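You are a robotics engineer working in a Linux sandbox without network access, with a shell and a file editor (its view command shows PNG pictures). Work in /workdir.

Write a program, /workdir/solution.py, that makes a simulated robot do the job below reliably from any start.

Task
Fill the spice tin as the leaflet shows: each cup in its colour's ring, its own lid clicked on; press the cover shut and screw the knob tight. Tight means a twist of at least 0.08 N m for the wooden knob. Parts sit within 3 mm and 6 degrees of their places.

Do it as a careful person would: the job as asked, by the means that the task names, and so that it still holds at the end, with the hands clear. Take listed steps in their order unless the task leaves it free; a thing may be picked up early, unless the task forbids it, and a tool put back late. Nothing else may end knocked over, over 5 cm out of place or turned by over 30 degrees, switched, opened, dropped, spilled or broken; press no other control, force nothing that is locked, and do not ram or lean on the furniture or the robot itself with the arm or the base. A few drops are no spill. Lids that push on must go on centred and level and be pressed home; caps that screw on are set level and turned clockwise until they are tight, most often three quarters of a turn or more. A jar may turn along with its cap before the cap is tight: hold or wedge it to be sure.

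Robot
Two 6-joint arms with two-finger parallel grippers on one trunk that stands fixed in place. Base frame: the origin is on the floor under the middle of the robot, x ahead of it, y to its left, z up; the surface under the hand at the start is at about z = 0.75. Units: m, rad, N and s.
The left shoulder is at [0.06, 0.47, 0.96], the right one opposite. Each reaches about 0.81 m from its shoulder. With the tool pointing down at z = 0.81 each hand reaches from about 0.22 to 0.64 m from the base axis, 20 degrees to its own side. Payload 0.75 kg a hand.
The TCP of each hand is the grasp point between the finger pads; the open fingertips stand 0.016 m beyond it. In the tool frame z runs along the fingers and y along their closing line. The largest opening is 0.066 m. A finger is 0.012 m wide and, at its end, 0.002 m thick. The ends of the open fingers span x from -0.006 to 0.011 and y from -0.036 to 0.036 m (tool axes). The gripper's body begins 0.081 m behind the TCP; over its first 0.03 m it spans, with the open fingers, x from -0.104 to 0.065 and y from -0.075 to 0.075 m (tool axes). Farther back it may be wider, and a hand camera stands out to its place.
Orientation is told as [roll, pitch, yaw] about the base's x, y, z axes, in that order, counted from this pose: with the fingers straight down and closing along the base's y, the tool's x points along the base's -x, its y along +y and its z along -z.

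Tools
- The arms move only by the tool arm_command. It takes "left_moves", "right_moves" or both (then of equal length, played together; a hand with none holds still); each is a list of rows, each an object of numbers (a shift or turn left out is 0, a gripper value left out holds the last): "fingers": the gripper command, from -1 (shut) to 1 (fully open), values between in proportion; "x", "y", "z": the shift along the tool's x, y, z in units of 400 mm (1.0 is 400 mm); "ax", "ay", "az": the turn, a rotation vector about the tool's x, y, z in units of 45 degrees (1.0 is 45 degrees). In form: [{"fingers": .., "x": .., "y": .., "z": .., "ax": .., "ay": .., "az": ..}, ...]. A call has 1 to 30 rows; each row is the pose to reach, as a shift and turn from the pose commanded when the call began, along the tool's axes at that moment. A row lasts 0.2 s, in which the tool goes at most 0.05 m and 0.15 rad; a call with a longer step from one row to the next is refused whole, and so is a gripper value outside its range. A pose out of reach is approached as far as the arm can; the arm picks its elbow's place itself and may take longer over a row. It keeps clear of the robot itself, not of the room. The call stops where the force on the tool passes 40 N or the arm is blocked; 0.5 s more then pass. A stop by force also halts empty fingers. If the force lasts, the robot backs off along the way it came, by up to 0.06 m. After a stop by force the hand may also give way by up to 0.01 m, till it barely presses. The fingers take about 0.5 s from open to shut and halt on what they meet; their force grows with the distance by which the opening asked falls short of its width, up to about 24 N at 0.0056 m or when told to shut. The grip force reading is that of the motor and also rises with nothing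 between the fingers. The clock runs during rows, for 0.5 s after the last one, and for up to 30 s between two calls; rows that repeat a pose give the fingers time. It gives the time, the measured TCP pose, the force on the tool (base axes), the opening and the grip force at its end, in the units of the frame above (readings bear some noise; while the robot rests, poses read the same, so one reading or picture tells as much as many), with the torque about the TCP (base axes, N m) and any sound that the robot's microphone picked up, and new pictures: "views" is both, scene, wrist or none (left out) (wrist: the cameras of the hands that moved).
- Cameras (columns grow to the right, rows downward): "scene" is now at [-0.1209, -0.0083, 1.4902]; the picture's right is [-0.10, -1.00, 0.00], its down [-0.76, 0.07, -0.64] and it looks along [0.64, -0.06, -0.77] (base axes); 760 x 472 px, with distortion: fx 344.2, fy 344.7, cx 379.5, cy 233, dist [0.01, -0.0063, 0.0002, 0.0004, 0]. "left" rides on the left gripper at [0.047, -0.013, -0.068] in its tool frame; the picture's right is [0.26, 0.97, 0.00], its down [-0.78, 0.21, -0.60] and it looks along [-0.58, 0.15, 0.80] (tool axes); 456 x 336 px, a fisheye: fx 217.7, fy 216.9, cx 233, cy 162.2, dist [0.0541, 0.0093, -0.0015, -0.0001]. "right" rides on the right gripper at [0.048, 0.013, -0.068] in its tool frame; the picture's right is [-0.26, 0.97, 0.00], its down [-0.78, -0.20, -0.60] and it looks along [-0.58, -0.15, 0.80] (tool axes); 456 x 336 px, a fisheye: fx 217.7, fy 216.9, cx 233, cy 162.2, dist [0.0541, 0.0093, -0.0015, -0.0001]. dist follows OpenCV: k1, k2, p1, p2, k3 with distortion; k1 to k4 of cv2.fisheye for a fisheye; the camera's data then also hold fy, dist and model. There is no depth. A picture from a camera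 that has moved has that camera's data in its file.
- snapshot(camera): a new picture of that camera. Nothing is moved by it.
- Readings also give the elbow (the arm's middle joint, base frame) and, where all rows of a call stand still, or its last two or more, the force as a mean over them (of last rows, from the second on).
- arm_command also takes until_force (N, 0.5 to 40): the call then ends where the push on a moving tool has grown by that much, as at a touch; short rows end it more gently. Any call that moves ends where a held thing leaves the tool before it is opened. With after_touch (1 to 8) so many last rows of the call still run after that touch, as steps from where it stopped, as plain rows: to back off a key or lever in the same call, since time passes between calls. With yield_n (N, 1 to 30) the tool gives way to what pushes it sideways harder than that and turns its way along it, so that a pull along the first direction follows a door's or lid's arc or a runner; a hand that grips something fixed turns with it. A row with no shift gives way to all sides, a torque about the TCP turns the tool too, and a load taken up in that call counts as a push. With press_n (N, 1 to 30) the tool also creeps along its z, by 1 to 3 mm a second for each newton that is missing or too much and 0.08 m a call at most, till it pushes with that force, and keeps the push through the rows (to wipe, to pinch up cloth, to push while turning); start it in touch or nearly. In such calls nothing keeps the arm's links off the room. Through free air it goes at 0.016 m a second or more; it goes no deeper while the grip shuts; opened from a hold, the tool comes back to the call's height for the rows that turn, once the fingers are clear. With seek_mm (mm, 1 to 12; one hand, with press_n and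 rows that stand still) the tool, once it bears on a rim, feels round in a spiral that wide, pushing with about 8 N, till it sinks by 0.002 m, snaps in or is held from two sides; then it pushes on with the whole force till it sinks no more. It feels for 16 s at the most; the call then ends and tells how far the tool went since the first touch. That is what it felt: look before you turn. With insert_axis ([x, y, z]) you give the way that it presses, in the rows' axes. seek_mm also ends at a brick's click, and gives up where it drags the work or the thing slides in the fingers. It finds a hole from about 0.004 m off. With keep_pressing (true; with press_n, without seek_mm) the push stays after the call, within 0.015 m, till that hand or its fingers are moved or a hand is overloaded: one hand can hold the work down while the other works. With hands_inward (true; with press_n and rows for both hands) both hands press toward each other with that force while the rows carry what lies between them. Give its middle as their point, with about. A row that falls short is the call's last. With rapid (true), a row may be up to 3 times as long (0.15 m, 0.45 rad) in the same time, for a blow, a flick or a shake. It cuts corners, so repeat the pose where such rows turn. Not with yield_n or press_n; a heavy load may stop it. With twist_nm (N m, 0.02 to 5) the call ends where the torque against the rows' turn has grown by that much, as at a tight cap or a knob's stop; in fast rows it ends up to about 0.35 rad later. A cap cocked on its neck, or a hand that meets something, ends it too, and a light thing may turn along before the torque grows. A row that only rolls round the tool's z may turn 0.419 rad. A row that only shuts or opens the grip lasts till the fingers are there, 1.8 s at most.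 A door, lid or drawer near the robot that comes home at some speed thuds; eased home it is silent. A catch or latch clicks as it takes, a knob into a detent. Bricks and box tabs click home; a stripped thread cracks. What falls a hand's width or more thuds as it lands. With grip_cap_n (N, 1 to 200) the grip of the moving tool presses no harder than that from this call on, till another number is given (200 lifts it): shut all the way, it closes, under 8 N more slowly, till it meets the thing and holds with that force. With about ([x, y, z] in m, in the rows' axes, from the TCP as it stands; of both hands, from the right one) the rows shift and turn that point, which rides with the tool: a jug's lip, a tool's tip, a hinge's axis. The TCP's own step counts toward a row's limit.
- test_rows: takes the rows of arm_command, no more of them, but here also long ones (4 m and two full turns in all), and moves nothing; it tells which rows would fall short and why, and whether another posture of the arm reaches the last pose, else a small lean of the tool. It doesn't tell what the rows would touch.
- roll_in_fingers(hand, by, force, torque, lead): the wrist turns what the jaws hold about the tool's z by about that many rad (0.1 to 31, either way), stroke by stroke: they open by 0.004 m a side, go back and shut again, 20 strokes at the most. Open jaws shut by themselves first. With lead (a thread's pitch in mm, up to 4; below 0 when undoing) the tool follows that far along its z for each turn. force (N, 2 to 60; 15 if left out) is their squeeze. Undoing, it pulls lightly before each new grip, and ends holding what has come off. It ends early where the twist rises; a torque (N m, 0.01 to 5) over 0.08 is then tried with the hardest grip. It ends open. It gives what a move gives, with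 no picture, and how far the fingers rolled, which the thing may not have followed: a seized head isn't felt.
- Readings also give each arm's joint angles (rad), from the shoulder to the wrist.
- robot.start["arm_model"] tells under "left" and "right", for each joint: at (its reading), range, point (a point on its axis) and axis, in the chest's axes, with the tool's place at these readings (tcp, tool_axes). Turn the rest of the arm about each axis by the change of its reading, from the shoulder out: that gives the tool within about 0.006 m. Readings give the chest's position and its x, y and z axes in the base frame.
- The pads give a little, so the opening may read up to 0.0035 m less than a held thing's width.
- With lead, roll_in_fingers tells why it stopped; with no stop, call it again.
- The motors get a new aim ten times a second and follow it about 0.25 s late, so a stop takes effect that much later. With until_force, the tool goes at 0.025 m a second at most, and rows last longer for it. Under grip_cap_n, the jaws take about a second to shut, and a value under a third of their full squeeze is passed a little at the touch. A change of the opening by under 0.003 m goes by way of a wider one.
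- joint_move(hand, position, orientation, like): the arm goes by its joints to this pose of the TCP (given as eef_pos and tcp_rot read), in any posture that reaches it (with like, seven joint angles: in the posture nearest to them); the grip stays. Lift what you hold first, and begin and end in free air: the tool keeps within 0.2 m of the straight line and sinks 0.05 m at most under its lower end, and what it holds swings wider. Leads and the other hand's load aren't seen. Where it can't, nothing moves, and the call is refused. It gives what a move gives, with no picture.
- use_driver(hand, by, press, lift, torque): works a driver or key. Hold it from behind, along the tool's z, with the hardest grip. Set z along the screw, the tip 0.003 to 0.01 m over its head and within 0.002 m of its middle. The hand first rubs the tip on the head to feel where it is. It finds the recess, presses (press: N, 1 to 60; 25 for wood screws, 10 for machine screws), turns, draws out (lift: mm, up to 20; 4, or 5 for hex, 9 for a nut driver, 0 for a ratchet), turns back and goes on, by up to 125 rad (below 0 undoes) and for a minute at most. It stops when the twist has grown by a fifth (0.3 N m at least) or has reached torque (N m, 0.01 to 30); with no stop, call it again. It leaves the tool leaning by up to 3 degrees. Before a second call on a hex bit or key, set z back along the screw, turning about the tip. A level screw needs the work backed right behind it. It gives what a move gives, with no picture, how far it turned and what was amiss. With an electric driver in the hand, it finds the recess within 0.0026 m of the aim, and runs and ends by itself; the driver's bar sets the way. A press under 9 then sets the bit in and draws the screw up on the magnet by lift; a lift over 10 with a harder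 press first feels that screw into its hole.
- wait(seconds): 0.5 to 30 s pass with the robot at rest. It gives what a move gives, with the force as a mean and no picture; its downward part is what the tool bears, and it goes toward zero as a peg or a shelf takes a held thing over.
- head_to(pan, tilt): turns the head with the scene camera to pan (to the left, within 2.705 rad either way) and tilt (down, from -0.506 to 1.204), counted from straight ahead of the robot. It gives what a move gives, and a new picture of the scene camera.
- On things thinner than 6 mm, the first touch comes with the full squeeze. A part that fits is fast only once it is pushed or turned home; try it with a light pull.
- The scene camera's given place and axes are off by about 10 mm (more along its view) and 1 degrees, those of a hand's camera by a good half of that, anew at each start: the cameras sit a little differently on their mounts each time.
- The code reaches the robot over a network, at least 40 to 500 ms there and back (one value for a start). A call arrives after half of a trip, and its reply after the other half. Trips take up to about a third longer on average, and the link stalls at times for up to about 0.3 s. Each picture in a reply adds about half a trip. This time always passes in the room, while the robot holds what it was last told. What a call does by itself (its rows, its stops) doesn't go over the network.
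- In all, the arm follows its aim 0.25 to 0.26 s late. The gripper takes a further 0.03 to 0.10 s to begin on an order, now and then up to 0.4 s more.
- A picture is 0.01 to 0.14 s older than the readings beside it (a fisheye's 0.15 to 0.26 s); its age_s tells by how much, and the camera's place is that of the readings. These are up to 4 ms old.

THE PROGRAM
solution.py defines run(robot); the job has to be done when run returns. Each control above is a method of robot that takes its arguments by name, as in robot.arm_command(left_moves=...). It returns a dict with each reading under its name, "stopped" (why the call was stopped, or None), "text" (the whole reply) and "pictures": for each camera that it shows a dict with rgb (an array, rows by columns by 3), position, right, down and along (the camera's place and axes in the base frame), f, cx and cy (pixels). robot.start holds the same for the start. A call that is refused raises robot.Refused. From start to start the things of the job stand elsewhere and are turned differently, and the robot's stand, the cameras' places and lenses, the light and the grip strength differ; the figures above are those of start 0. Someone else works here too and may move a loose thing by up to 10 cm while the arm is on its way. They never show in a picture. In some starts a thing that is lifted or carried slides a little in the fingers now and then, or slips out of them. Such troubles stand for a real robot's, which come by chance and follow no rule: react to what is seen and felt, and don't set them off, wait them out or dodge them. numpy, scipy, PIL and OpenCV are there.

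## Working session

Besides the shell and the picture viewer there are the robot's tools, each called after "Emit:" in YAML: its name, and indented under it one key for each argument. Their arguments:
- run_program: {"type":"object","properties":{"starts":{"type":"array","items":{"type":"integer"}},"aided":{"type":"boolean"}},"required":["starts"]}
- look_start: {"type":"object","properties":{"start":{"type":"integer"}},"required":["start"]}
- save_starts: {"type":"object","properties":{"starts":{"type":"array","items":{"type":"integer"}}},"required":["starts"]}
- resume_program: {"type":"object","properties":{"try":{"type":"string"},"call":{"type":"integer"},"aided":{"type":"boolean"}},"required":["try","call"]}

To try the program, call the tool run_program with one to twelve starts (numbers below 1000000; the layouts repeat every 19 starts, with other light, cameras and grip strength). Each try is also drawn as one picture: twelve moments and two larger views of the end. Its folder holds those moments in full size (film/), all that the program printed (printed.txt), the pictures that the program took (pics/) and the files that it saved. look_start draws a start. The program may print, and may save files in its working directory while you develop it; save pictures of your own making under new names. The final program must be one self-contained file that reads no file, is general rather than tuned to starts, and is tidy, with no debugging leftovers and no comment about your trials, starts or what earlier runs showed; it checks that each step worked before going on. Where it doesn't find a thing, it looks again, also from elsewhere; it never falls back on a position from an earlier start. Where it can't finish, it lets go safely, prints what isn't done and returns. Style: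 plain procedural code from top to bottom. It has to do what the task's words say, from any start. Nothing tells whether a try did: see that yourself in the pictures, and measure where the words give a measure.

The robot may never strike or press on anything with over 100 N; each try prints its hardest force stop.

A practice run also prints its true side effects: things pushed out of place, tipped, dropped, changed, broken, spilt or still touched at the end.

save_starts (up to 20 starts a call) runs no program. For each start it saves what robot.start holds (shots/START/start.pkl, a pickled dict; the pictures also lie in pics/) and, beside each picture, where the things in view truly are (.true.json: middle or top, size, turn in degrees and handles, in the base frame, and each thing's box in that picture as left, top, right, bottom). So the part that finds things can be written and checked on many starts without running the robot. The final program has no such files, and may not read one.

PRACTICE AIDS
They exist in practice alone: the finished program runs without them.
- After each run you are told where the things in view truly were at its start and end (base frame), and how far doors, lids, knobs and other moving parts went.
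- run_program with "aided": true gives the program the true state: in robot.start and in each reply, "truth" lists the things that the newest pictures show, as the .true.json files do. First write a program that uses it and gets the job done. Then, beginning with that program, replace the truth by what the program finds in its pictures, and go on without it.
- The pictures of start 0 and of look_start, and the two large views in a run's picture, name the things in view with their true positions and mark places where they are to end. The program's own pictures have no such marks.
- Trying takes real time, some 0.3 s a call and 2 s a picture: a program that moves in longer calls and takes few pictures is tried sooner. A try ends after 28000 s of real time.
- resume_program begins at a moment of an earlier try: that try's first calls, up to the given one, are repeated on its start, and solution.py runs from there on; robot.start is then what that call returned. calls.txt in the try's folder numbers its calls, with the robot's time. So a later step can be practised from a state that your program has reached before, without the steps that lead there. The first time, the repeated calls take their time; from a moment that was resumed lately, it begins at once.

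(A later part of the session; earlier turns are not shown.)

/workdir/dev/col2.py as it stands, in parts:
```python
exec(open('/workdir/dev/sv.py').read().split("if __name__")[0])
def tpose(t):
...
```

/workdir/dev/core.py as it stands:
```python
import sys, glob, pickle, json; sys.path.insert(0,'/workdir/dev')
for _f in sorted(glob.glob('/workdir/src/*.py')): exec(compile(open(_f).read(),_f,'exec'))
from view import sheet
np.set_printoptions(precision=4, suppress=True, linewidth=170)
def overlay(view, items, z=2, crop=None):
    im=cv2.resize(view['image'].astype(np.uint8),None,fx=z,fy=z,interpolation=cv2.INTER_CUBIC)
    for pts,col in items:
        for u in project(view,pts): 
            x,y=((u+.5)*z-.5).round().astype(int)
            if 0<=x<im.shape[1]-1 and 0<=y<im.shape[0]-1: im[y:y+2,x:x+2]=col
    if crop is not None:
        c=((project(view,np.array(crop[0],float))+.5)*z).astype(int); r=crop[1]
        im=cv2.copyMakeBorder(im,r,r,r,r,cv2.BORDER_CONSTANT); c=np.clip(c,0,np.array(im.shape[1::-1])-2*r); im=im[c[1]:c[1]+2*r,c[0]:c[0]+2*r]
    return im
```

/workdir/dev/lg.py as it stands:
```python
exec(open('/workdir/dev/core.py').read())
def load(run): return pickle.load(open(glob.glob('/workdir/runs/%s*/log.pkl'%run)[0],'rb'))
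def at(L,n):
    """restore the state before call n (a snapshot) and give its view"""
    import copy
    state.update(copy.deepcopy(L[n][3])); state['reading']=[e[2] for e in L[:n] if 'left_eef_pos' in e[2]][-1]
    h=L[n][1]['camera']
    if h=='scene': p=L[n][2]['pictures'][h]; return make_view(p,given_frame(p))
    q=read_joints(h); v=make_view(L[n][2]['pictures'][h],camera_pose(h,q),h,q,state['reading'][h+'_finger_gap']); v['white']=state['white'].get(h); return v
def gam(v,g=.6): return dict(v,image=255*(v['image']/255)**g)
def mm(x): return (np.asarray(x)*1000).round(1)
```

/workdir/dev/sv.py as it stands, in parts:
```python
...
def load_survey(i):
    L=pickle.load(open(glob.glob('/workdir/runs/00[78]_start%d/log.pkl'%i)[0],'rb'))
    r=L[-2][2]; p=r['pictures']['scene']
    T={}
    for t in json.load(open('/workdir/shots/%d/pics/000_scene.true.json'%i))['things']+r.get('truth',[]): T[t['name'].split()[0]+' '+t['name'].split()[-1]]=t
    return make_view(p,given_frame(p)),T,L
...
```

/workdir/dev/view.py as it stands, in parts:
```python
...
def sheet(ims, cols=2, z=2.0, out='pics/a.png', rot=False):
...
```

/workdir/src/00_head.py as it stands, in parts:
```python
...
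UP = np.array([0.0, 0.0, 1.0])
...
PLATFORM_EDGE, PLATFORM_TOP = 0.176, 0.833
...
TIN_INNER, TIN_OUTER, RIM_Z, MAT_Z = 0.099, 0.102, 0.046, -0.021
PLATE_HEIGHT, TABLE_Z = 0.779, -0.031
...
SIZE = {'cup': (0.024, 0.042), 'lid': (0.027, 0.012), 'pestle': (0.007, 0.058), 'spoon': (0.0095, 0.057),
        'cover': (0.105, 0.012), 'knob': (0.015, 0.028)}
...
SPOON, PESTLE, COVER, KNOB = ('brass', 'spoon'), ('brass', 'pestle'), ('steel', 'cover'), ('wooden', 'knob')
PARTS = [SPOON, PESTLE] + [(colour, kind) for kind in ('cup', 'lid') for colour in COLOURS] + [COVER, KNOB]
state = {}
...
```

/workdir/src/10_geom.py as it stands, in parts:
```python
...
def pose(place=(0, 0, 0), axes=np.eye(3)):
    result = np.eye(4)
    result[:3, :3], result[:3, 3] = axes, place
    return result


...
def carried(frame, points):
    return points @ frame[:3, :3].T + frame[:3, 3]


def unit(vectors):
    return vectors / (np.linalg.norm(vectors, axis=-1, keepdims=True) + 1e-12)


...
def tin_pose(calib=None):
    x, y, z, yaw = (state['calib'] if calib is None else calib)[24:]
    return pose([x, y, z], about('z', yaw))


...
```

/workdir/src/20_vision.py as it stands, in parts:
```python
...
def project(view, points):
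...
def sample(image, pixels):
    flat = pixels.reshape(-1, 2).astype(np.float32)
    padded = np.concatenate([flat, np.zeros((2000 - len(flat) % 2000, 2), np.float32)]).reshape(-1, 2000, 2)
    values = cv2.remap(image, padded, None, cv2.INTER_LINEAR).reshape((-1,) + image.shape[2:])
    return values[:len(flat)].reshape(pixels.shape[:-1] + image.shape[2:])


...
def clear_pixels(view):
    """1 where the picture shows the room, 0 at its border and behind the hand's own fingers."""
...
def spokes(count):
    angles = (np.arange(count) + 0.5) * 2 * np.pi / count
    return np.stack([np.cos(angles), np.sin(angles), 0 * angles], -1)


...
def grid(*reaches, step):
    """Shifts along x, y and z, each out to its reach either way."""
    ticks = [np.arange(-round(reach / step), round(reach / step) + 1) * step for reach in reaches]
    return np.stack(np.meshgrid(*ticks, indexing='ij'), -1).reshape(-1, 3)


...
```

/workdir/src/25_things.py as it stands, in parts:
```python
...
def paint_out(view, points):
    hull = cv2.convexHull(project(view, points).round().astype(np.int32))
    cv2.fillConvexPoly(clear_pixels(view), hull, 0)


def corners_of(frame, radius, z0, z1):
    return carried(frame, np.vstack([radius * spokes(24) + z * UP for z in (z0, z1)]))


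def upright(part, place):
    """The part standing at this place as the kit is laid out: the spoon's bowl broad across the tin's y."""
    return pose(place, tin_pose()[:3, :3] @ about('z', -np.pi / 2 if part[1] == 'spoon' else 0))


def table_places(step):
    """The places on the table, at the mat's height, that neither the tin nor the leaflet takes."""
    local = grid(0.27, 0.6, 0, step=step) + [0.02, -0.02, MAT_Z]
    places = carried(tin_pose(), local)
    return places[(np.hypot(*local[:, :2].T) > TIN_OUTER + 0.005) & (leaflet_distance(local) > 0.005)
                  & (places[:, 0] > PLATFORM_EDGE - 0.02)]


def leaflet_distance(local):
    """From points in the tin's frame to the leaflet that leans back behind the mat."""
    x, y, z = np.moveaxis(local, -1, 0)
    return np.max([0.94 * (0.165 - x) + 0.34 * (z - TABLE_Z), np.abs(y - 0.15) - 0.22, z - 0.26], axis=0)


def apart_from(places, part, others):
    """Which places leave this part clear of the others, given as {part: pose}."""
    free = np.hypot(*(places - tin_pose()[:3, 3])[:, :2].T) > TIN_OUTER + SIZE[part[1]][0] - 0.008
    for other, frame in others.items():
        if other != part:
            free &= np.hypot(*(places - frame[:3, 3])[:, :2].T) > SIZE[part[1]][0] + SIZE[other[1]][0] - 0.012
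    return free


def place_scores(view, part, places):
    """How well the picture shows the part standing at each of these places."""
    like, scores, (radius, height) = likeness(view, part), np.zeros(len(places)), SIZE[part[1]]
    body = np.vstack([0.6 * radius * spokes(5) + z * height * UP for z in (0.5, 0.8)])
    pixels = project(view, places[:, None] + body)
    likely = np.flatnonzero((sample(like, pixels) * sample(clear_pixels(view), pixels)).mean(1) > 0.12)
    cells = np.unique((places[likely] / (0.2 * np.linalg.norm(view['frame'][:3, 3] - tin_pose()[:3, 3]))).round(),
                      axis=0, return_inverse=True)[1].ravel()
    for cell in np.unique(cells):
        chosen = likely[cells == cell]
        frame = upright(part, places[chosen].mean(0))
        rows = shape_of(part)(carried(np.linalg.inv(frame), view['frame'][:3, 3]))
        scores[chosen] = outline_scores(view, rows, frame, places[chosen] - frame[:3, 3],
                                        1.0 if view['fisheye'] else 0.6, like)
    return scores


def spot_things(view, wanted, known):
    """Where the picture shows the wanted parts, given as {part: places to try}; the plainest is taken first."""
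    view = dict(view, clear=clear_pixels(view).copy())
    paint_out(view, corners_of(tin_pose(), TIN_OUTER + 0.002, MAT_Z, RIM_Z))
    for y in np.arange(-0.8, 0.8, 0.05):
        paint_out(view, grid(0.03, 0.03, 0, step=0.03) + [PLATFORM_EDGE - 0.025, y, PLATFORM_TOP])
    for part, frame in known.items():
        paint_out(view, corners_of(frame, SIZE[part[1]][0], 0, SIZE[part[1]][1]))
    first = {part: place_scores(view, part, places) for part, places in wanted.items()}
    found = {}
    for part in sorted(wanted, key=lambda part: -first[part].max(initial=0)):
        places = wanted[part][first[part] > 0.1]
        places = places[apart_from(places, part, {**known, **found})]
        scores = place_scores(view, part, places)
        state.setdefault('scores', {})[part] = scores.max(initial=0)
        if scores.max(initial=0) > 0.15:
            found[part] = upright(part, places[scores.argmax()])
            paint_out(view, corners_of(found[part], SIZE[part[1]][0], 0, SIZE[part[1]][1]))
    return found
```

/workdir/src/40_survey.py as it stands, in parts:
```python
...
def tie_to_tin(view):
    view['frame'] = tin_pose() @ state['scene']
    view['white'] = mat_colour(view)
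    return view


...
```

```bash
cd /workdir; grep -v "in hand\|  held\|  locate" runs/027*/say.txt; cat runs/027*/printed.txt | tail
```

```text
[252 398]   tin right True 0.80 67 [ 0.  -0.2  0.  -0.2  0.2  0. ]
[252 398] FREE seat [0.5 1.  3.1] tilt [-10.1  -2.3] truth [-1.  -1.   2.5] 0 96.0
[255 401]   gripped tool [349.6 -12.  869.8] F [-2.37, -3.8, 2.5] T [0.0, 0.01, 0.03] gap 28.2 grip 32.3 [96.0, [0.349, -0.011, 0.856], -179.0, [0.349, -0.011, 0.833]]
[257 403]    ! arm_command stopped in row 19 (right hand): the torque grew by the amount asked; the commanded pose is now the measured one stopped in row 19 (right hand): the torque grew by the amount asked; the commanded pose is now the measured one
[258 408]   => turn False tool [349.2 -10.3 868.5] F [-1.4, -2.8, 0.6] T [0.03, -0.19, -0.26] gap 28.4 grip 32.9 2.939132672809563 [153.0, [0.35, -0.01, 0.856], -180.0, [0.35, -0.01, 0.833]]
[260 410] open tool [349.  -10.2 868.6] F [-1.21, -1.51, -0.29] T [-0.01, -0.1, -0.07] gap 42.2 grip 0.1 [153.0, [0.35, -0.01, 0.856], -180.0, [0.35, -0.01, 0.833]]
[263 413]   gripped tool [349.3 -10.6 868.1] F [-0.69, -0.54, 0.11] T [0.02, -0.11, 0.01] gap 28.4 grip 32.8 [153.0, [0.35, -0.01, 0.856], -180.0, [0.35, -0.01, 0.833]]
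[266 415]   => turn tool [349.3 -11.1 867.2] F [-0.91, -2.19, 17.01] T [0.18, -0.01, 0.41] gap 28.4 grip 32.6 0.6127981856252618 [152.0, [0.35, -0.01, 0.856], -180.0, [0.35, -0.01, 0.833]]
[267 417]   => turn tool [349.1 -11.  865.8] F [2.53, 3.08, 17.99] T [-0.07, 0.09, 0.41] gap 28.4 grip 33.5 0.712821529204363 
[269 418]   => turn tool [348.7 -11.3 864.2] F [1.21, 1.73, 16.1] T [0.14, -0.05, 0.32] gap 28.4 grip 33.5 0.8186443352127051 [152.0, [0.35, -0.01, 0.856], -180.0, [0.35, -0.01, 0.833]]
[270 419]   => turn tool [348.2 -11.3 863.3] F [0.08, 0.81, 14.33] T [-0.07, 0.06, 0.24] gap 28.4 grip 32.8 0.9182320207237314 
[272 421]   => turn tool [347.7 -11.4 861. ] F [2.33, 2.44, 14.43] T [-0.09, 0.11, 0.66] gap 26.4 grip 33.0 1.0081750150744013 [151.0, [0.349, -0.01, 0.856], 180.0, [0.349, -0.01, 0.833]]
[273 422]   => turn tool [347.2 -11.3 860.3] F [0.99, 1.02, 13.28] T [-0.12, 0.0, 0.68] gap 26.4 grip 32.5 1.10478304065622 
[275 423]   => turn tool [347.  -11.2 859.5] F [0.41, -0.37, 12.69] T [0.02, -0.09, 0.57] gap 26.4 grip 32.7 1.2071968063635705 [151.0, [0.349, -0.01, 0.856], 179.0, [0.349, -0.01, 0.833]]
[276 424]   => turn tool [346.6 -11.  858.8] F [2.95, 3.84, 12.88] T [-0.06, 0.08, 0.48] gap 26.0 grip 33.3 1.3111391265299104 
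[278 426]   => turn tool [346.3 -10.8 858.2] F [2.45, 3.78, 11.52] T [-0.05, 0.11, 0.61] gap 25.7 grip 33.2 1.411361762863951 [150.0, [0.349, -0.01, 0.856], 178.0, [0.349, -0.01, 0.833]]
[279 427]   => turn tool [345.7 -10.8 857.8] F [0.11, 0.6, 10.31] T [0.16, -0.2, 0.63] gap 25.7 grip 32.8 1.5011508199640633 
[281 428]   => turn tool [345.5 -10.9 857.1] F [-0.05, 0.04, 10.59] T [0.18, -0.04, 0.52] gap 25.5 grip 32.9 1.61243164562362 [149.0, [0.349, -0.011, 0.856], 177.0, [0.349, -0.011, 0.833]]
[282 430]   => turn tool [345.6 -10.6 856.7] F [2.25, 3.41, 10.49] T [0.43, -0.32, 0.47] gap 25.5 grip 32.9 1.7128449010603324 
[284 431] open tool [342.8 -15.3 846.3] F [-0.3, -0.74, 6.69] T [0.17, -0.12, 0.13] gap 41.6 grip 0.1 [149.0, [0.349, -0.011, 0.856], 177.0, [0.349, -0.011, 0.833]]
```

```bash
cd /workdir; cat dev/sv.py | head -30; cat dev/lay.py; python - <<'E'
exec(open('/workdir/dev/lg.py').read())
st,scene,views=pickle.load(open('runs/010_start22/views.pkl','rb'))
print(st.keys(), scene.keys(), views[0].keys())
sheet([v['image'].astype(np.uint8) for v in views],5,0.66,rot=True)
E
```

```text
exec(open('/workdir/dev/core.py').read())
def load_survey(i):
    L=pickle.load(open(glob.glob('/workdir/runs/00[78]_start%d/log.pkl'%i)[0],'rb'))
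    r=L[-2][2]; p=r['pictures']['scene']
    T={}
    for t in json.load(open('/workdir/shots/%d/pics/000_scene.true.json'%i))['things']+r.get('truth',[]): T[t['name'].split()[0]+' '+t['name'].split()[-1]]=t
    return make_view(p,given_frame(p)),T,L
def topview(v,x0,x1,y0,y1,z,res):
    P=np.stack(np.meshgrid(np.arange(x1,x0,-res),np.arange(y1,y0,-res),[z],indexing='ij'),-1)[:,:,0]
    return sample(v['image'],project(v,P)).astype(np.uint8)
if __name__=='__main__':
    ims=[]
    for i in (1,2,3,6,8,10,11,12,14,15,17,18):
        v,T,L=load_survey(i); im=topview(v,0.15,0.85,-0.75,0.6,0.76,0.003).copy(); cv2.putText(im,str(i),(5,20),0,.7,(255,0,255),2); ims.append(im)
    sheet(ims,3,1)
exec(open('/workdir/dev/col2.py').read().split("if __name__=='__main__':\n    F=")[0])
LAY={}
for i in range(19):
    v,T,tin=scene_view(i); state['calib']=np.r_[np.zeros(24),tin[:3,3],0]
    loose={p:upright(p,tpose(T[' '.join(p)])[:3,3]) for p in PARTS[:-2]}
    P=table_places(0.003)
    found=spot_things(v,{p:P for p in PARTS[-2:]},loose)
    loose.update(found); LAY[i]=(tin,loose)
    print(i,tin[:2,3].round(2),[(p[1],found[p][:2,3].round(3),round(float(state['scores'][p]),2)) for p in found])
pickle.dump(LAY,open('dev/lay.pkl','wb'))
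dict_keys(['calib', 'spread', 'slack', 'loose', 'placed', 'white', 'mount', 'scene', 'room', 'fit']) dict_keys(['image', 'frame', 'hand', 'q', 'gap', 'dist', 'focal', 'middle', 'fisheye', 'clear']) dict_keys(['image', 'frame', 'hand', 'q', 'gap', 'dist', 'focal', 'middle', 'fisheye', 'white'])
```

View /workdir/pics/a.png

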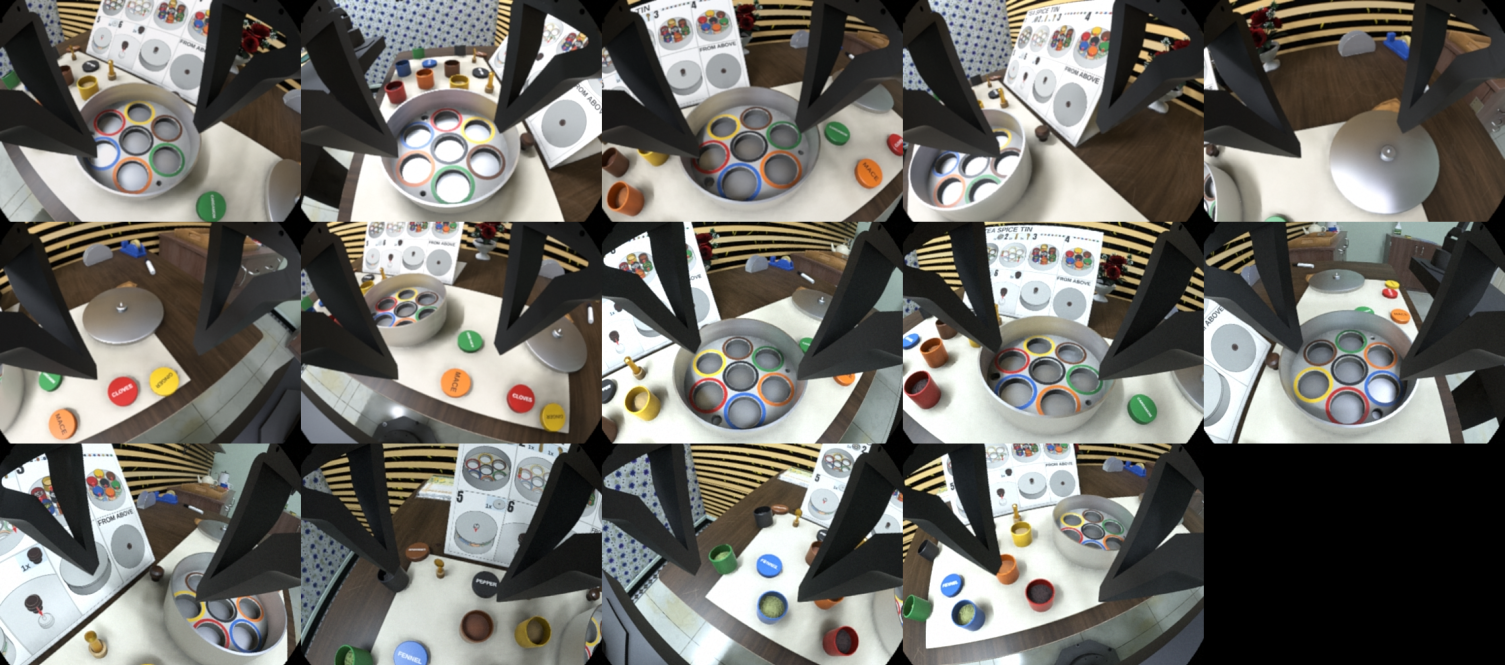

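```bash
cd /workdir; python - <<'E'
s=open('src/25_things.py').read()
a=s.index('def table_places'); b=s.index('def leaflet_distance')
s=s[:a]+'''def ground(local):
    """The height of what a thing stands on at these points of the tin's frame: the mat, or the table round it."""
    beyond = np.maximum(np.abs(local[..., 0] + 0.0075) - 0.1675, np.abs(local[..., 1]) - 0.42)
    return np.interp(beyond, [-0.005, 0.02], [MAT_Z, TABLE_Z])


def table_places():
    """A grid of places on the table, and which of them neither the tin, the leaflet nor the platform takes."""
    local = np.stack(np.meshgrid(np.arange(-0.3, 0.34, 0.004), np.arange(-0.66, 0.62, 0.004), [0], indexing='ij'), -1)[:, :, 0]
    local[..., 2] = ground(local)
    places = carried(tin_pose(), local)
    return places, ((np.hypot(local[..., 0], local[..., 1]) > TIN_OUTER + 0.005) & (leaflet_distance(local) > -0.005)
                    & (places[..., 0] > PLATFORM_EDGE - 0.02))


'''+s[b:]
a=s.index('def apart_from'); b=s.index('def place_scores')
s=s[:a]+'''def apart_from(places, part, others):
    """Which places leave this part clear of the tin and of the others, given as {part: pose}."""
    free = np.linalg.norm((places - tin_pose()[:3, 3])[..., :2], axis=-1) > TIN_OUTER + SIZE[part[1]][0] - 0.008
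    for other, frame in others.items():
        if other != part:
            free &= (np.linalg.norm((places - frame[:3, 3])[..., :2], axis=-1)
                     > SIZE[part[1]][0] + SIZE[other[1]][0] - 0.012)
    return free


'''+s[b:]
a=s.index('def spot_things')
s=s[:a]+'''def without(view, things):
    """The picture with the tin, the robot's platform and these things left out."""
    view = dict(view, clear=clear_pixels(view).copy())
    paint_out(view, corners_of(tin_pose(), TIN_OUTER + 0.002, MAT_Z, RIM_Z))
    for y in np.arange(-0.8, 0.8, 0.05):
        paint_out(view, grid(0.03, 0.03, 0, step=0.03) + [PLATFORM_EDGE - 0.025, y, PLATFORM_TOP])
    for (_, kind), frame in things.items():
        paint_out(view, corners_of(frame, SIZE[kind][0], 0, SIZE[kind][1]))
    return view


def joint_scores(views, part, places, wanted):
    """How well the pictures together show the part standing at each wanted place of the grid."""
    total, weights = np.zeros(wanted.shape), np.full(wanted.shape, 1.0)
    body = np.vstack([0.7 * SIZE[part[1]][0] * spokes(4) + 0.8 * SIZE[part[1]][1] * UP])
    for view in views:
        distance = np.linalg.norm(places - view['frame'][:3, 3], axis=-1)
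        chosen = wanted & (distance < (0.45 if view['fisheye'] else 2))
        if chosen.any():
            weight, scores = np.zeros(wanted.shape), np.zeros(wanted.shape)
            weight[chosen] = sample(clear_pixels(view), project(view, places[chosen][:, None] + body)).mean(1) ** 3
            scores[weight > 0.1] = place_scores(view, part, places[weight > 0.1])
            weight *= (0.25 / np.maximum(distance, 0.15)) ** 2 if view['fisheye'] else 0.7
            total += weight * cv2.GaussianBlur(cv2.dilate(scores, np.ones((3, 3))), (0, 0), 0.6)
            weights += weight
    return total / (weights - 0.7)


def spot_things(views, parts, known, near=None):
    """Where the pictures show these parts beside the known things; the plainest is taken first."""
    places, free = table_places()
    if near is not None:
        free &= np.linalg.norm(places - near, axis=-1) < 0.14
    masked = [without(view, known) for view in views]
    first = {part: joint_scores(masked, part, places, free & apart_from(places, part, known)) for part in parts}
    found = {}
    while first:
        part = max(first, key=lambda part: (first[part] * apart_from(places, part, found)).max())
        rough = first.pop(part) * apart_from(places, part, found)
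        scores = joint_scores(masked, part, places, rough > max(0.05, 0.4 * rough.max()))
        state.setdefault('scores', {})[part] = scores
        if scores.max() > 0.15:
            found[part] = upright(part, places[np.unravel_index(scores.argmax(), scores.shape)])
            for view in masked:
                paint_out(view, corners_of(found[part], SIZE[part[1]][0], 0, SIZE[part[1]][1]))
    return found
'''
open('src/25_things.py','w').write(s)
E
cat > dev/fu.py <<'E'
exec(open('/workdir/dev/lg.py').read())
import time
LAY=pickle.load(open('dev/lay.pkl','rb'))
LAY[5][1][KNOB]=pose([0.663,-0.215,0.75]); LAY[3][1][KNOB]=pose([0.591,-0.015,0.758])
def load_views(n):
    st,scene,views=pickle.load(open(glob.glob('runs/*_start%d/views.pkl'%n)[0],'rb')); state.clear(); state.update(st)
    for v in views+[scene]: v['image']=v['image'].astype(np.float32); v.pop('clear',None)
    for v in views: v['white']=state['white'][v['hand']]
    return [tie_to_tin(scene)]+views
if __name__=='__main__':
  for n in map(int,sys.argv[1:]):
    views=load_views(n); t0=time.time()
    found=spot_things(views,PARTS,{}); places,free=table_places(); out=[]
    tin,loose=LAY[n%19]
    for p in list(found)+[p for p in PARTS if p not in found]:
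        S=state['scores'][p]; best=places[np.unravel_index(S.argmax(),S.shape)]
        second=(S*(np.linalg.norm(places-best,axis=-1)>0.03)).max()
        err=np.linalg.norm(((best-tin_pose()[:3,3])-(loose[p][:3,3]-tin[:3,3]))[:2])
        out.append('%s-%s %.2f/%.2f %d%s'%(p[0][:3],p[1][:3],S.max(),second,err*1000,' <<%s'%best.round(3) if err>0.012 else ''))
    print(n,'%.0fs'%(time.time()-t0),' | '.join(out))
E
python dev/fu.py 22 24 31 33 34
```

```text
22 20s bra-spo 0.53/0.48 3 | red-lid 0.53/0.00 4 | bra-pes 0.52/0.27 5 | ora-lid 0.52/0.24 4 | bla-lid 0.51/0.27 1 | yel-lid 0.50/0.24 2 | blu-lid 0.50/0.00 2 | ste-cov 0.46/0.32 7 | gre-lid 0.45/0.21 4 | yel-cup 0.43/0.00 5 | ora-cup 0.36/0.18 4 | gre-cup 0.34/0.17 7 | bro-cup 0.34/0.18 6 | red-cup 0.32/0.00 1 | woo-kno 0.31/0.20 4 | blu-cup 0.29/0.03 1 | bro-lid 0.29/0.25 9 | bla-cup 0.28/0.14 6
24 21s red-lid 0.59/0.00 4 | bra-spo 0.58/0.44 6 | gre-lid 0.57/0.25 3 | bra-pes 0.55/0.27 1 | yel-lid 0.53/0.23 3 | ora-lid 0.48/0.31 6 | blu-lid 0.48/0.19 8 | bro-lid 0.47/0.25 1 | ste-cov 0.44/0.34 4 | bla-lid 0.44/0.28 1 | yel-cup 0.39/0.00 1 | gre-cup 0.38/0.19 15 <<[0.629 0.348 0.751] | blu-cup 0.37/0.00 2 | ora-cup 0.35/0.25 15 <<[0.541 0.37  0.75 ] | red-cup 0.33/0.00 1 | bro-cup 0.30/0.18 7 | bla-cup 0.30/0.15 1 | woo-kno 0.21/0.20 395 <<[ 0.269 -0.214  0.754]
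31 19s bra-spo 0.56/0.47 2 | bra-pes 0.55/0.20 1 | bro-lid 0.52/0.29 1 | yel-lid 0.49/0.27 1 | red-lid 0.48/0.00 3 | gre-lid 0.47/0.21 4 | yel-cup 0.46/0.00 2 | blu-lid 0.44/0.29 2 | bla-lid 0.47/0.00 2 | ora-lid 0.42/0.22 5 | blu-cup 0.42/0.15 3 | ste-cov 0.40/0.31 15 <<[ 0.414 -0.502  0.758] | gre-cup 0.37/0.00 4 | ora-cup 0.36/0.18 3 | bro-cup 0.30/0.16 3 | red-cup 0.26/0.00 6 | bla-cup 0.21/0.15 6 | woo-kno 0.20/0.18 465 <<[ 0.532 -0.181  0.748]
33 19s red-lid 0.56/0.00 1 | bra-pes 0.55/0.51 2 | bra-spo 0.53/0.30 3 | gre-lid 0.53/0.00 1 | yel-lid 0.50/0.26 1 | ora-lid 0.50/0.24 0 | bla-lid 0.49/0.00 1 | blu-lid 0.47/0.27 6 | yel-cup 0.44/0.00 2 | bro-lid 0.44/0.33 1 | woo-kno 0.44/0.23 5 | ste-cov 0.43/0.31 4 | blu-cup 0.41/0.17 3 | ora-cup 0.38/0.20 2 | gre-cup 0.37/0.00 3 | red-cup 0.35/0.00 3 | bro-cup 0.23/0.15 8 | bla-cup 0.23/0.14 7
34 19s bra-pes 0.58/0.50 3 | bra-spo 0.55/0.27 3 | bla-lid 0.55/0.26 0 | yel-lid 0.54/0.25 0 | gre-lid 0.54/0.23 1 | ora-lid 0.53/0.00 1 | red-lid 0.51/0.21 2 | blu-lid 0.48/0.25 3 | bro-lid 0.45/0.27 4 | yel-cup 0.40/0.17 3 | ste-cov 0.41/0.32 1 | ora-cup 0.36/0.20 0 | red-cup 0.35/0.00 3 | blu-cup 0.32/0.00 7 | gre-cup 0.30/0.14 5 | woo-kno 0.25/0.21 801 <<[0.432 0.298 0.758] | bla-cup 0.24/0.19 9 | bro-cup 0.19/0.17 13 <<[0.436 0.33  0.748]
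```

```bash
cd /workdir; cat > dev/fu2.py <<'E'
exec(open('/workdir/dev/fu.py').read().split("if __name__")[0])
ims=[]
for n in (24,31,34):
    views=load_views(n); k=carried(tin_pose(),np.array([.213,-.155,-0.017])); row=[]
    for v in views:
        u=project(v,k); d=np.linalg.norm(v['frame'][:3,3]-k)
        if sample(clear_pixels(v),u[None])[0]>0.9 and (d<0.45 or not v['fisheye']):
            im=overlay(gam(v,0.7),[],3,(k,120)); 
            if v['fisheye']: im=im[::-1,::-1]
            im=im.copy(); cv2.putText(im,'%d %.2f'%(n,d),(5,20),0,.6,(255,0,255),2); row.append(im)
    ims+= (row+[row[0]*0]*6)[:6]
sheet(ims,6,1)
E
python dev/fu2.py
```

```text
(no output)
```

View /workdir/pics/a.png

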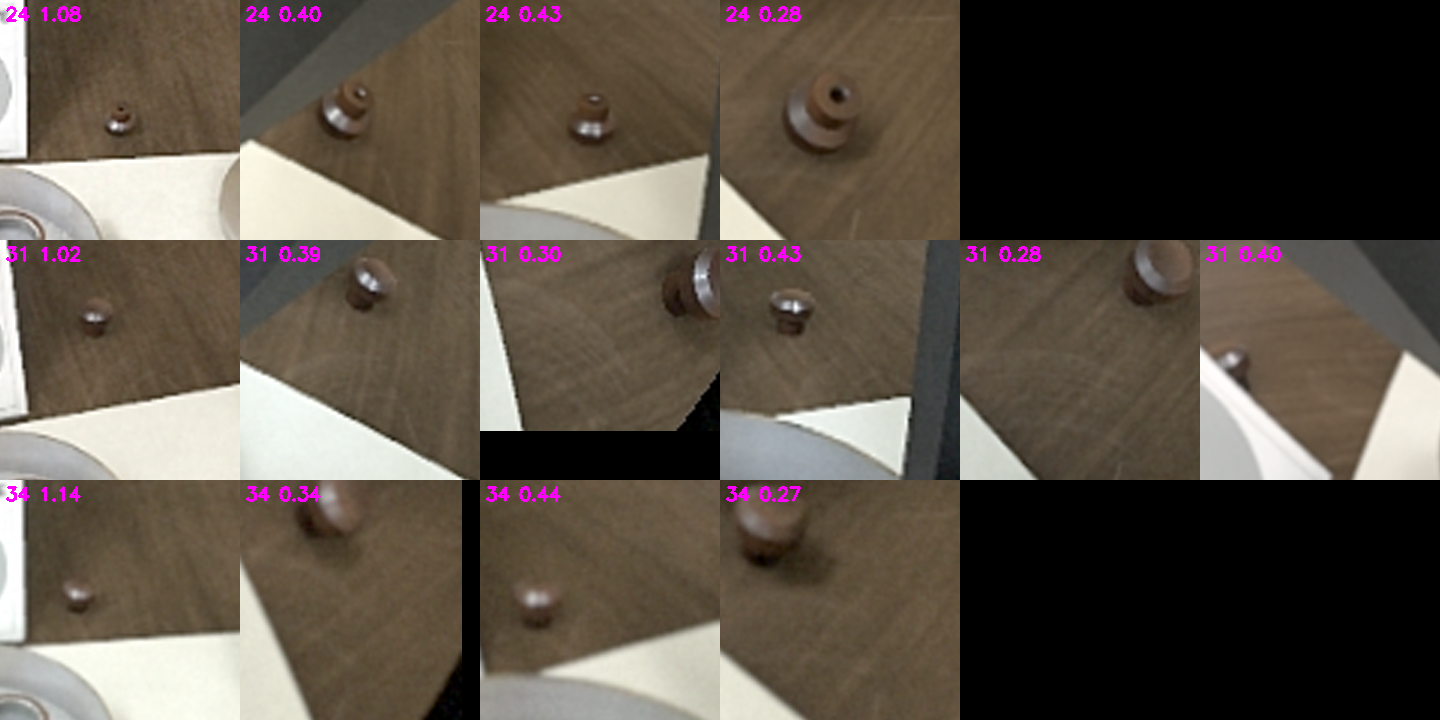

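```bash
cd /workdir; cat > dev/fu3.py <<'E'
exec(open('/workdir/dev/sv.py').read().split("if __name__")[0])
LAY=pickle.load(open('dev/lay.pkl','rb'))
for f in sorted(glob.glob('runs/0[01]*/log.pkl')):
    if not ('010_' in f or '009_' in f or '007_' in f or '008_' in f): continue
    L=pickle.load(open(f,'rb')); ks=[t for e in L for t in (e[2].get('truth') or []) if 'knob' in t['name']]
    if ks: print(f,{k:v for k,v in ks[0].items() if k not in('box','name')})
ims=[]
for i in range(19):
    v,T,L=load_survey(i); tin,loose=LAY[i]; k=loose[KNOB][:3,3]+[0,0,0.014]
    if i in (5,12,15): k=tin[:3,3]+[.213,-.155,-.017]
    if i in (3,4,6,16): k=tin[:3,3]+[.14,0,0]
    im=overlay(gam(v,0.7),[],5,(k,105)).copy(); cv2.putText(im,str(i),(5,20),0,.7,(255,0,255),2); ims.append(im)
sheet(ims,7,1)
E
python dev/fu3.py; grep -l knob shots/*/pics/*.true.json | head -30
```

```text
Traceback (most recent call last):
  File "/workdir/dev/fu3.py", line 12, in <module>
    im=overlay(gam(v,0.7),[],5,(k,105)).copy(); cv2.putText(im,str(i),(5,20),0,.7,(255,0,255),2); ims.append(im)
               ^^^
NameError: name 'gam' is not defined
```

View /workdir/pics/a.png

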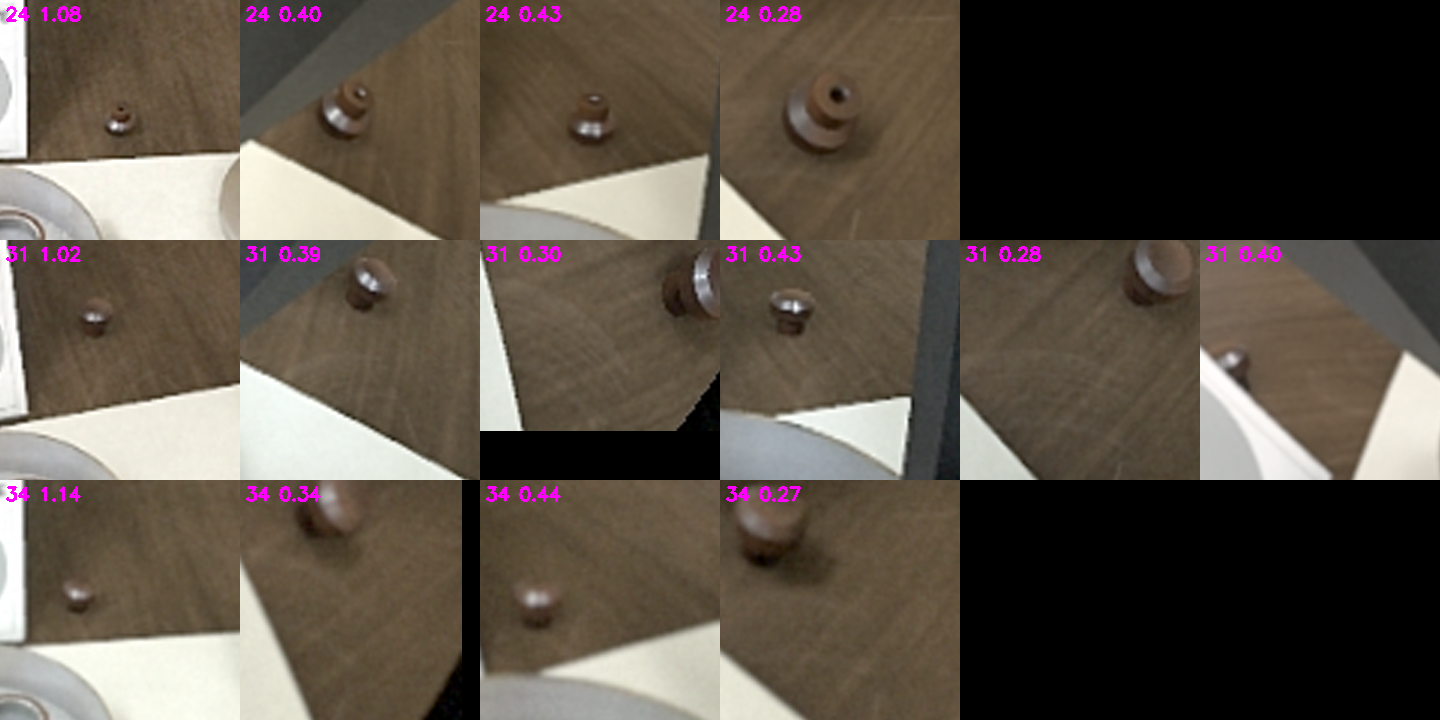

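```bash
cd /workdir; sed -i 's/overlay(gam(v,0.7)/overlay(dict(v,image=255*(v["image"]\/255)**.7)/' dev/fu3.py; python dev/fu3.py; ls runs/010_start24 runs/010_start24/pics | head -20; grep -l knob runs/*/pics/*.true.json 2>/dev/null | head
```

```text
runs/010_start24:
calls.txt
film
film.png
log.pkl
pics
printed.txt
say.txt
solution.py
views.pkl

runs/010_start24/pics:
000_left.json
000_left.png
000_right.json
000_right.png
000_scene.json
000_scene.png
004_scene.json
004_scene.png
```

View /workdir/pics/a.png

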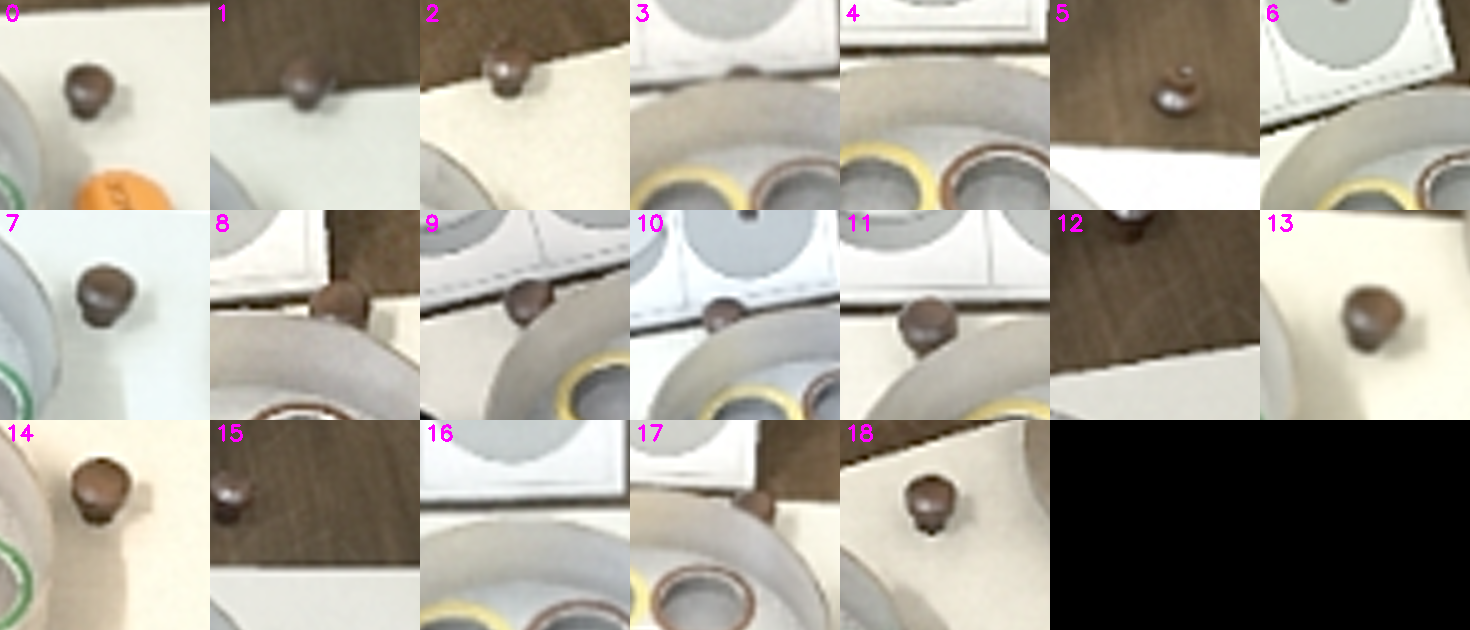

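```bash
cd /workdir; cat > dev/fu4.py <<'E'
exec(open('/workdir/dev/fu.py').read().split("if __name__")[0])
def blob(view):
    im=np.log(cv2.GaussianBlur(view['image'],(0,0),0.8)+12)
    return im
def standout(view, part, places):
    """inside differs from a calm surround"""
    im=blob(view); r,h=SIZE[part[1]]; eye=view['frame'][:3,3]
    mid=places+h/2*UP; ray=unit(mid-eye); a=unit(np.cross(ray,UP)); b=np.cross(ray,a)
    def ring(rad,n): 
        s=spokes(n); return mid[:,None]+rad*(a[:,None]*s[None,:,:1]+b[:,None]*s[None,:,1:2])
    pin=project(view,np.concatenate([ring(0.004,4),ring(0.008,8),ring(0.0115,12)],1)); pout=project(view,ring(0.024,16))
    I,O=sample(im,pin),sample(im,pout)
    d=np.linalg.norm(I[:,:,None]-O[:,None],axis=-1)   # inside x outside
    return np.minimum(np.sort(d,2)[:,:,1],0.35).mean(1)/0.35
orig=place_scores
for n in (24,31,34,22,33):
    views=load_views(n); tin,loose=LAY[n%19]
    known={p:pose(f[:3,3]-tin[:3,3]+tin_pose()[:3,3],f[:3,:3]) for p,f in loose.items() if p!=KNOB}
    places,free=table_places(); masked=[without(v,known) for v in views]; out=[]
    for name in ('orig','noLike','standout','both'):
        def ps(view,part,pl):
            if name=='orig': return orig(view,part,pl)
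            if name=='standout': return standout(view,part,pl)
            global likeness; keep=likeness; likeness=lambda v,p: np.ones(v['image'].shape[:2],np.float32)
            r=orig(view,part,pl)/0.4; likeness=keep
            return r if name=='noLike' else np.sqrt(r*standout(view,part,pl))
        place_scores=ps
        S=joint_scores(masked,KNOB,places,free&apart_from(places,KNOB,known)); top=[]
        for k in range(4):
            b=places[np.unravel_index(S.argmax(),S.shape)]; top.append('%.2f(%d,%d)'%(S.max(),*((b-tin_pose()[:3,3])[:2]*1000))); S=S*(np.linalg.norm(places-b,axis=-1)>0.03)
        print(n,name,*top)
E
python dev/fu4.py
```

```text
24 orig 0.21(-182,-149) 0.19(-181,-117) 0.19(-184,234) 0.19(174,-70)
24 noLike 0.67(155,233) 0.65(152,61) 0.65(163,-54) 0.63(154,149)
24 standout 0.78(185,369) 0.75(-50,116) 0.71(201,-155) 0.71(58,155)
24 both 0.66(185,369) 0.63(-80,225) 0.61(-46,116) 0.59(201,-151)
31 orig 0.20(180,-70) 0.19(285,393) 0.18(201,377) 0.18(249,385)
31 noLike 0.65(164,-43) 0.65(163,48) 0.65(164,-11) 0.62(100,612)
31 standout 0.76(-160,123) 0.72(185,381) 0.71(-132,139) 0.70(-160,19)
31 both 0.60(-144,135) 0.59(164,-47) 0.58(268,-146) 0.58(104,568)
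34 orig 0.22(-181,-142) 0.21(175,-73) 0.21(-180,-98) 0.20(-181,-182)
34 noLike 0.64(163,-57) 0.64(156,58) 0.63(159,-1) 0.61(92,567)
34 standout 0.73(215,-121) 0.71(-102,136) 0.70(40,119) 0.70(-270,242)
34 both 0.60(215,-117) 0.59(68,563) 0.57(163,-53) 0.57(324,589)
22 orig 0.32(143,-8) 0.21(-172,-171) 0.20(179,-76) 0.19(-185,529)
22 noLike 0.75(143,-8) 0.72(153,259) 0.67(159,-40) 0.63(171,-68)
22 standout 0.81(151,-12) 0.74(19,559) 0.74(-162,-403) 0.74(-34,184)
22 both 0.75(143,-8) 0.67(-38,184) 0.63(-119,132) 0.61(155,-36)
33 orig 0.44(55,-136) 0.23(175,-72) 0.19(201,375) 0.19(-26,424)
33 noLike 0.89(55,-136) 0.66(156,75) 0.65(157,263) 0.65(164,11)
33 standout 0.90(55,-132) 0.74(-152,-111) 0.74(-159,20) 0.71(22,579)
33 both 0.89(55,-132) 0.62(-55,112) 0.62(-151,112) 0.62(61,367)
```

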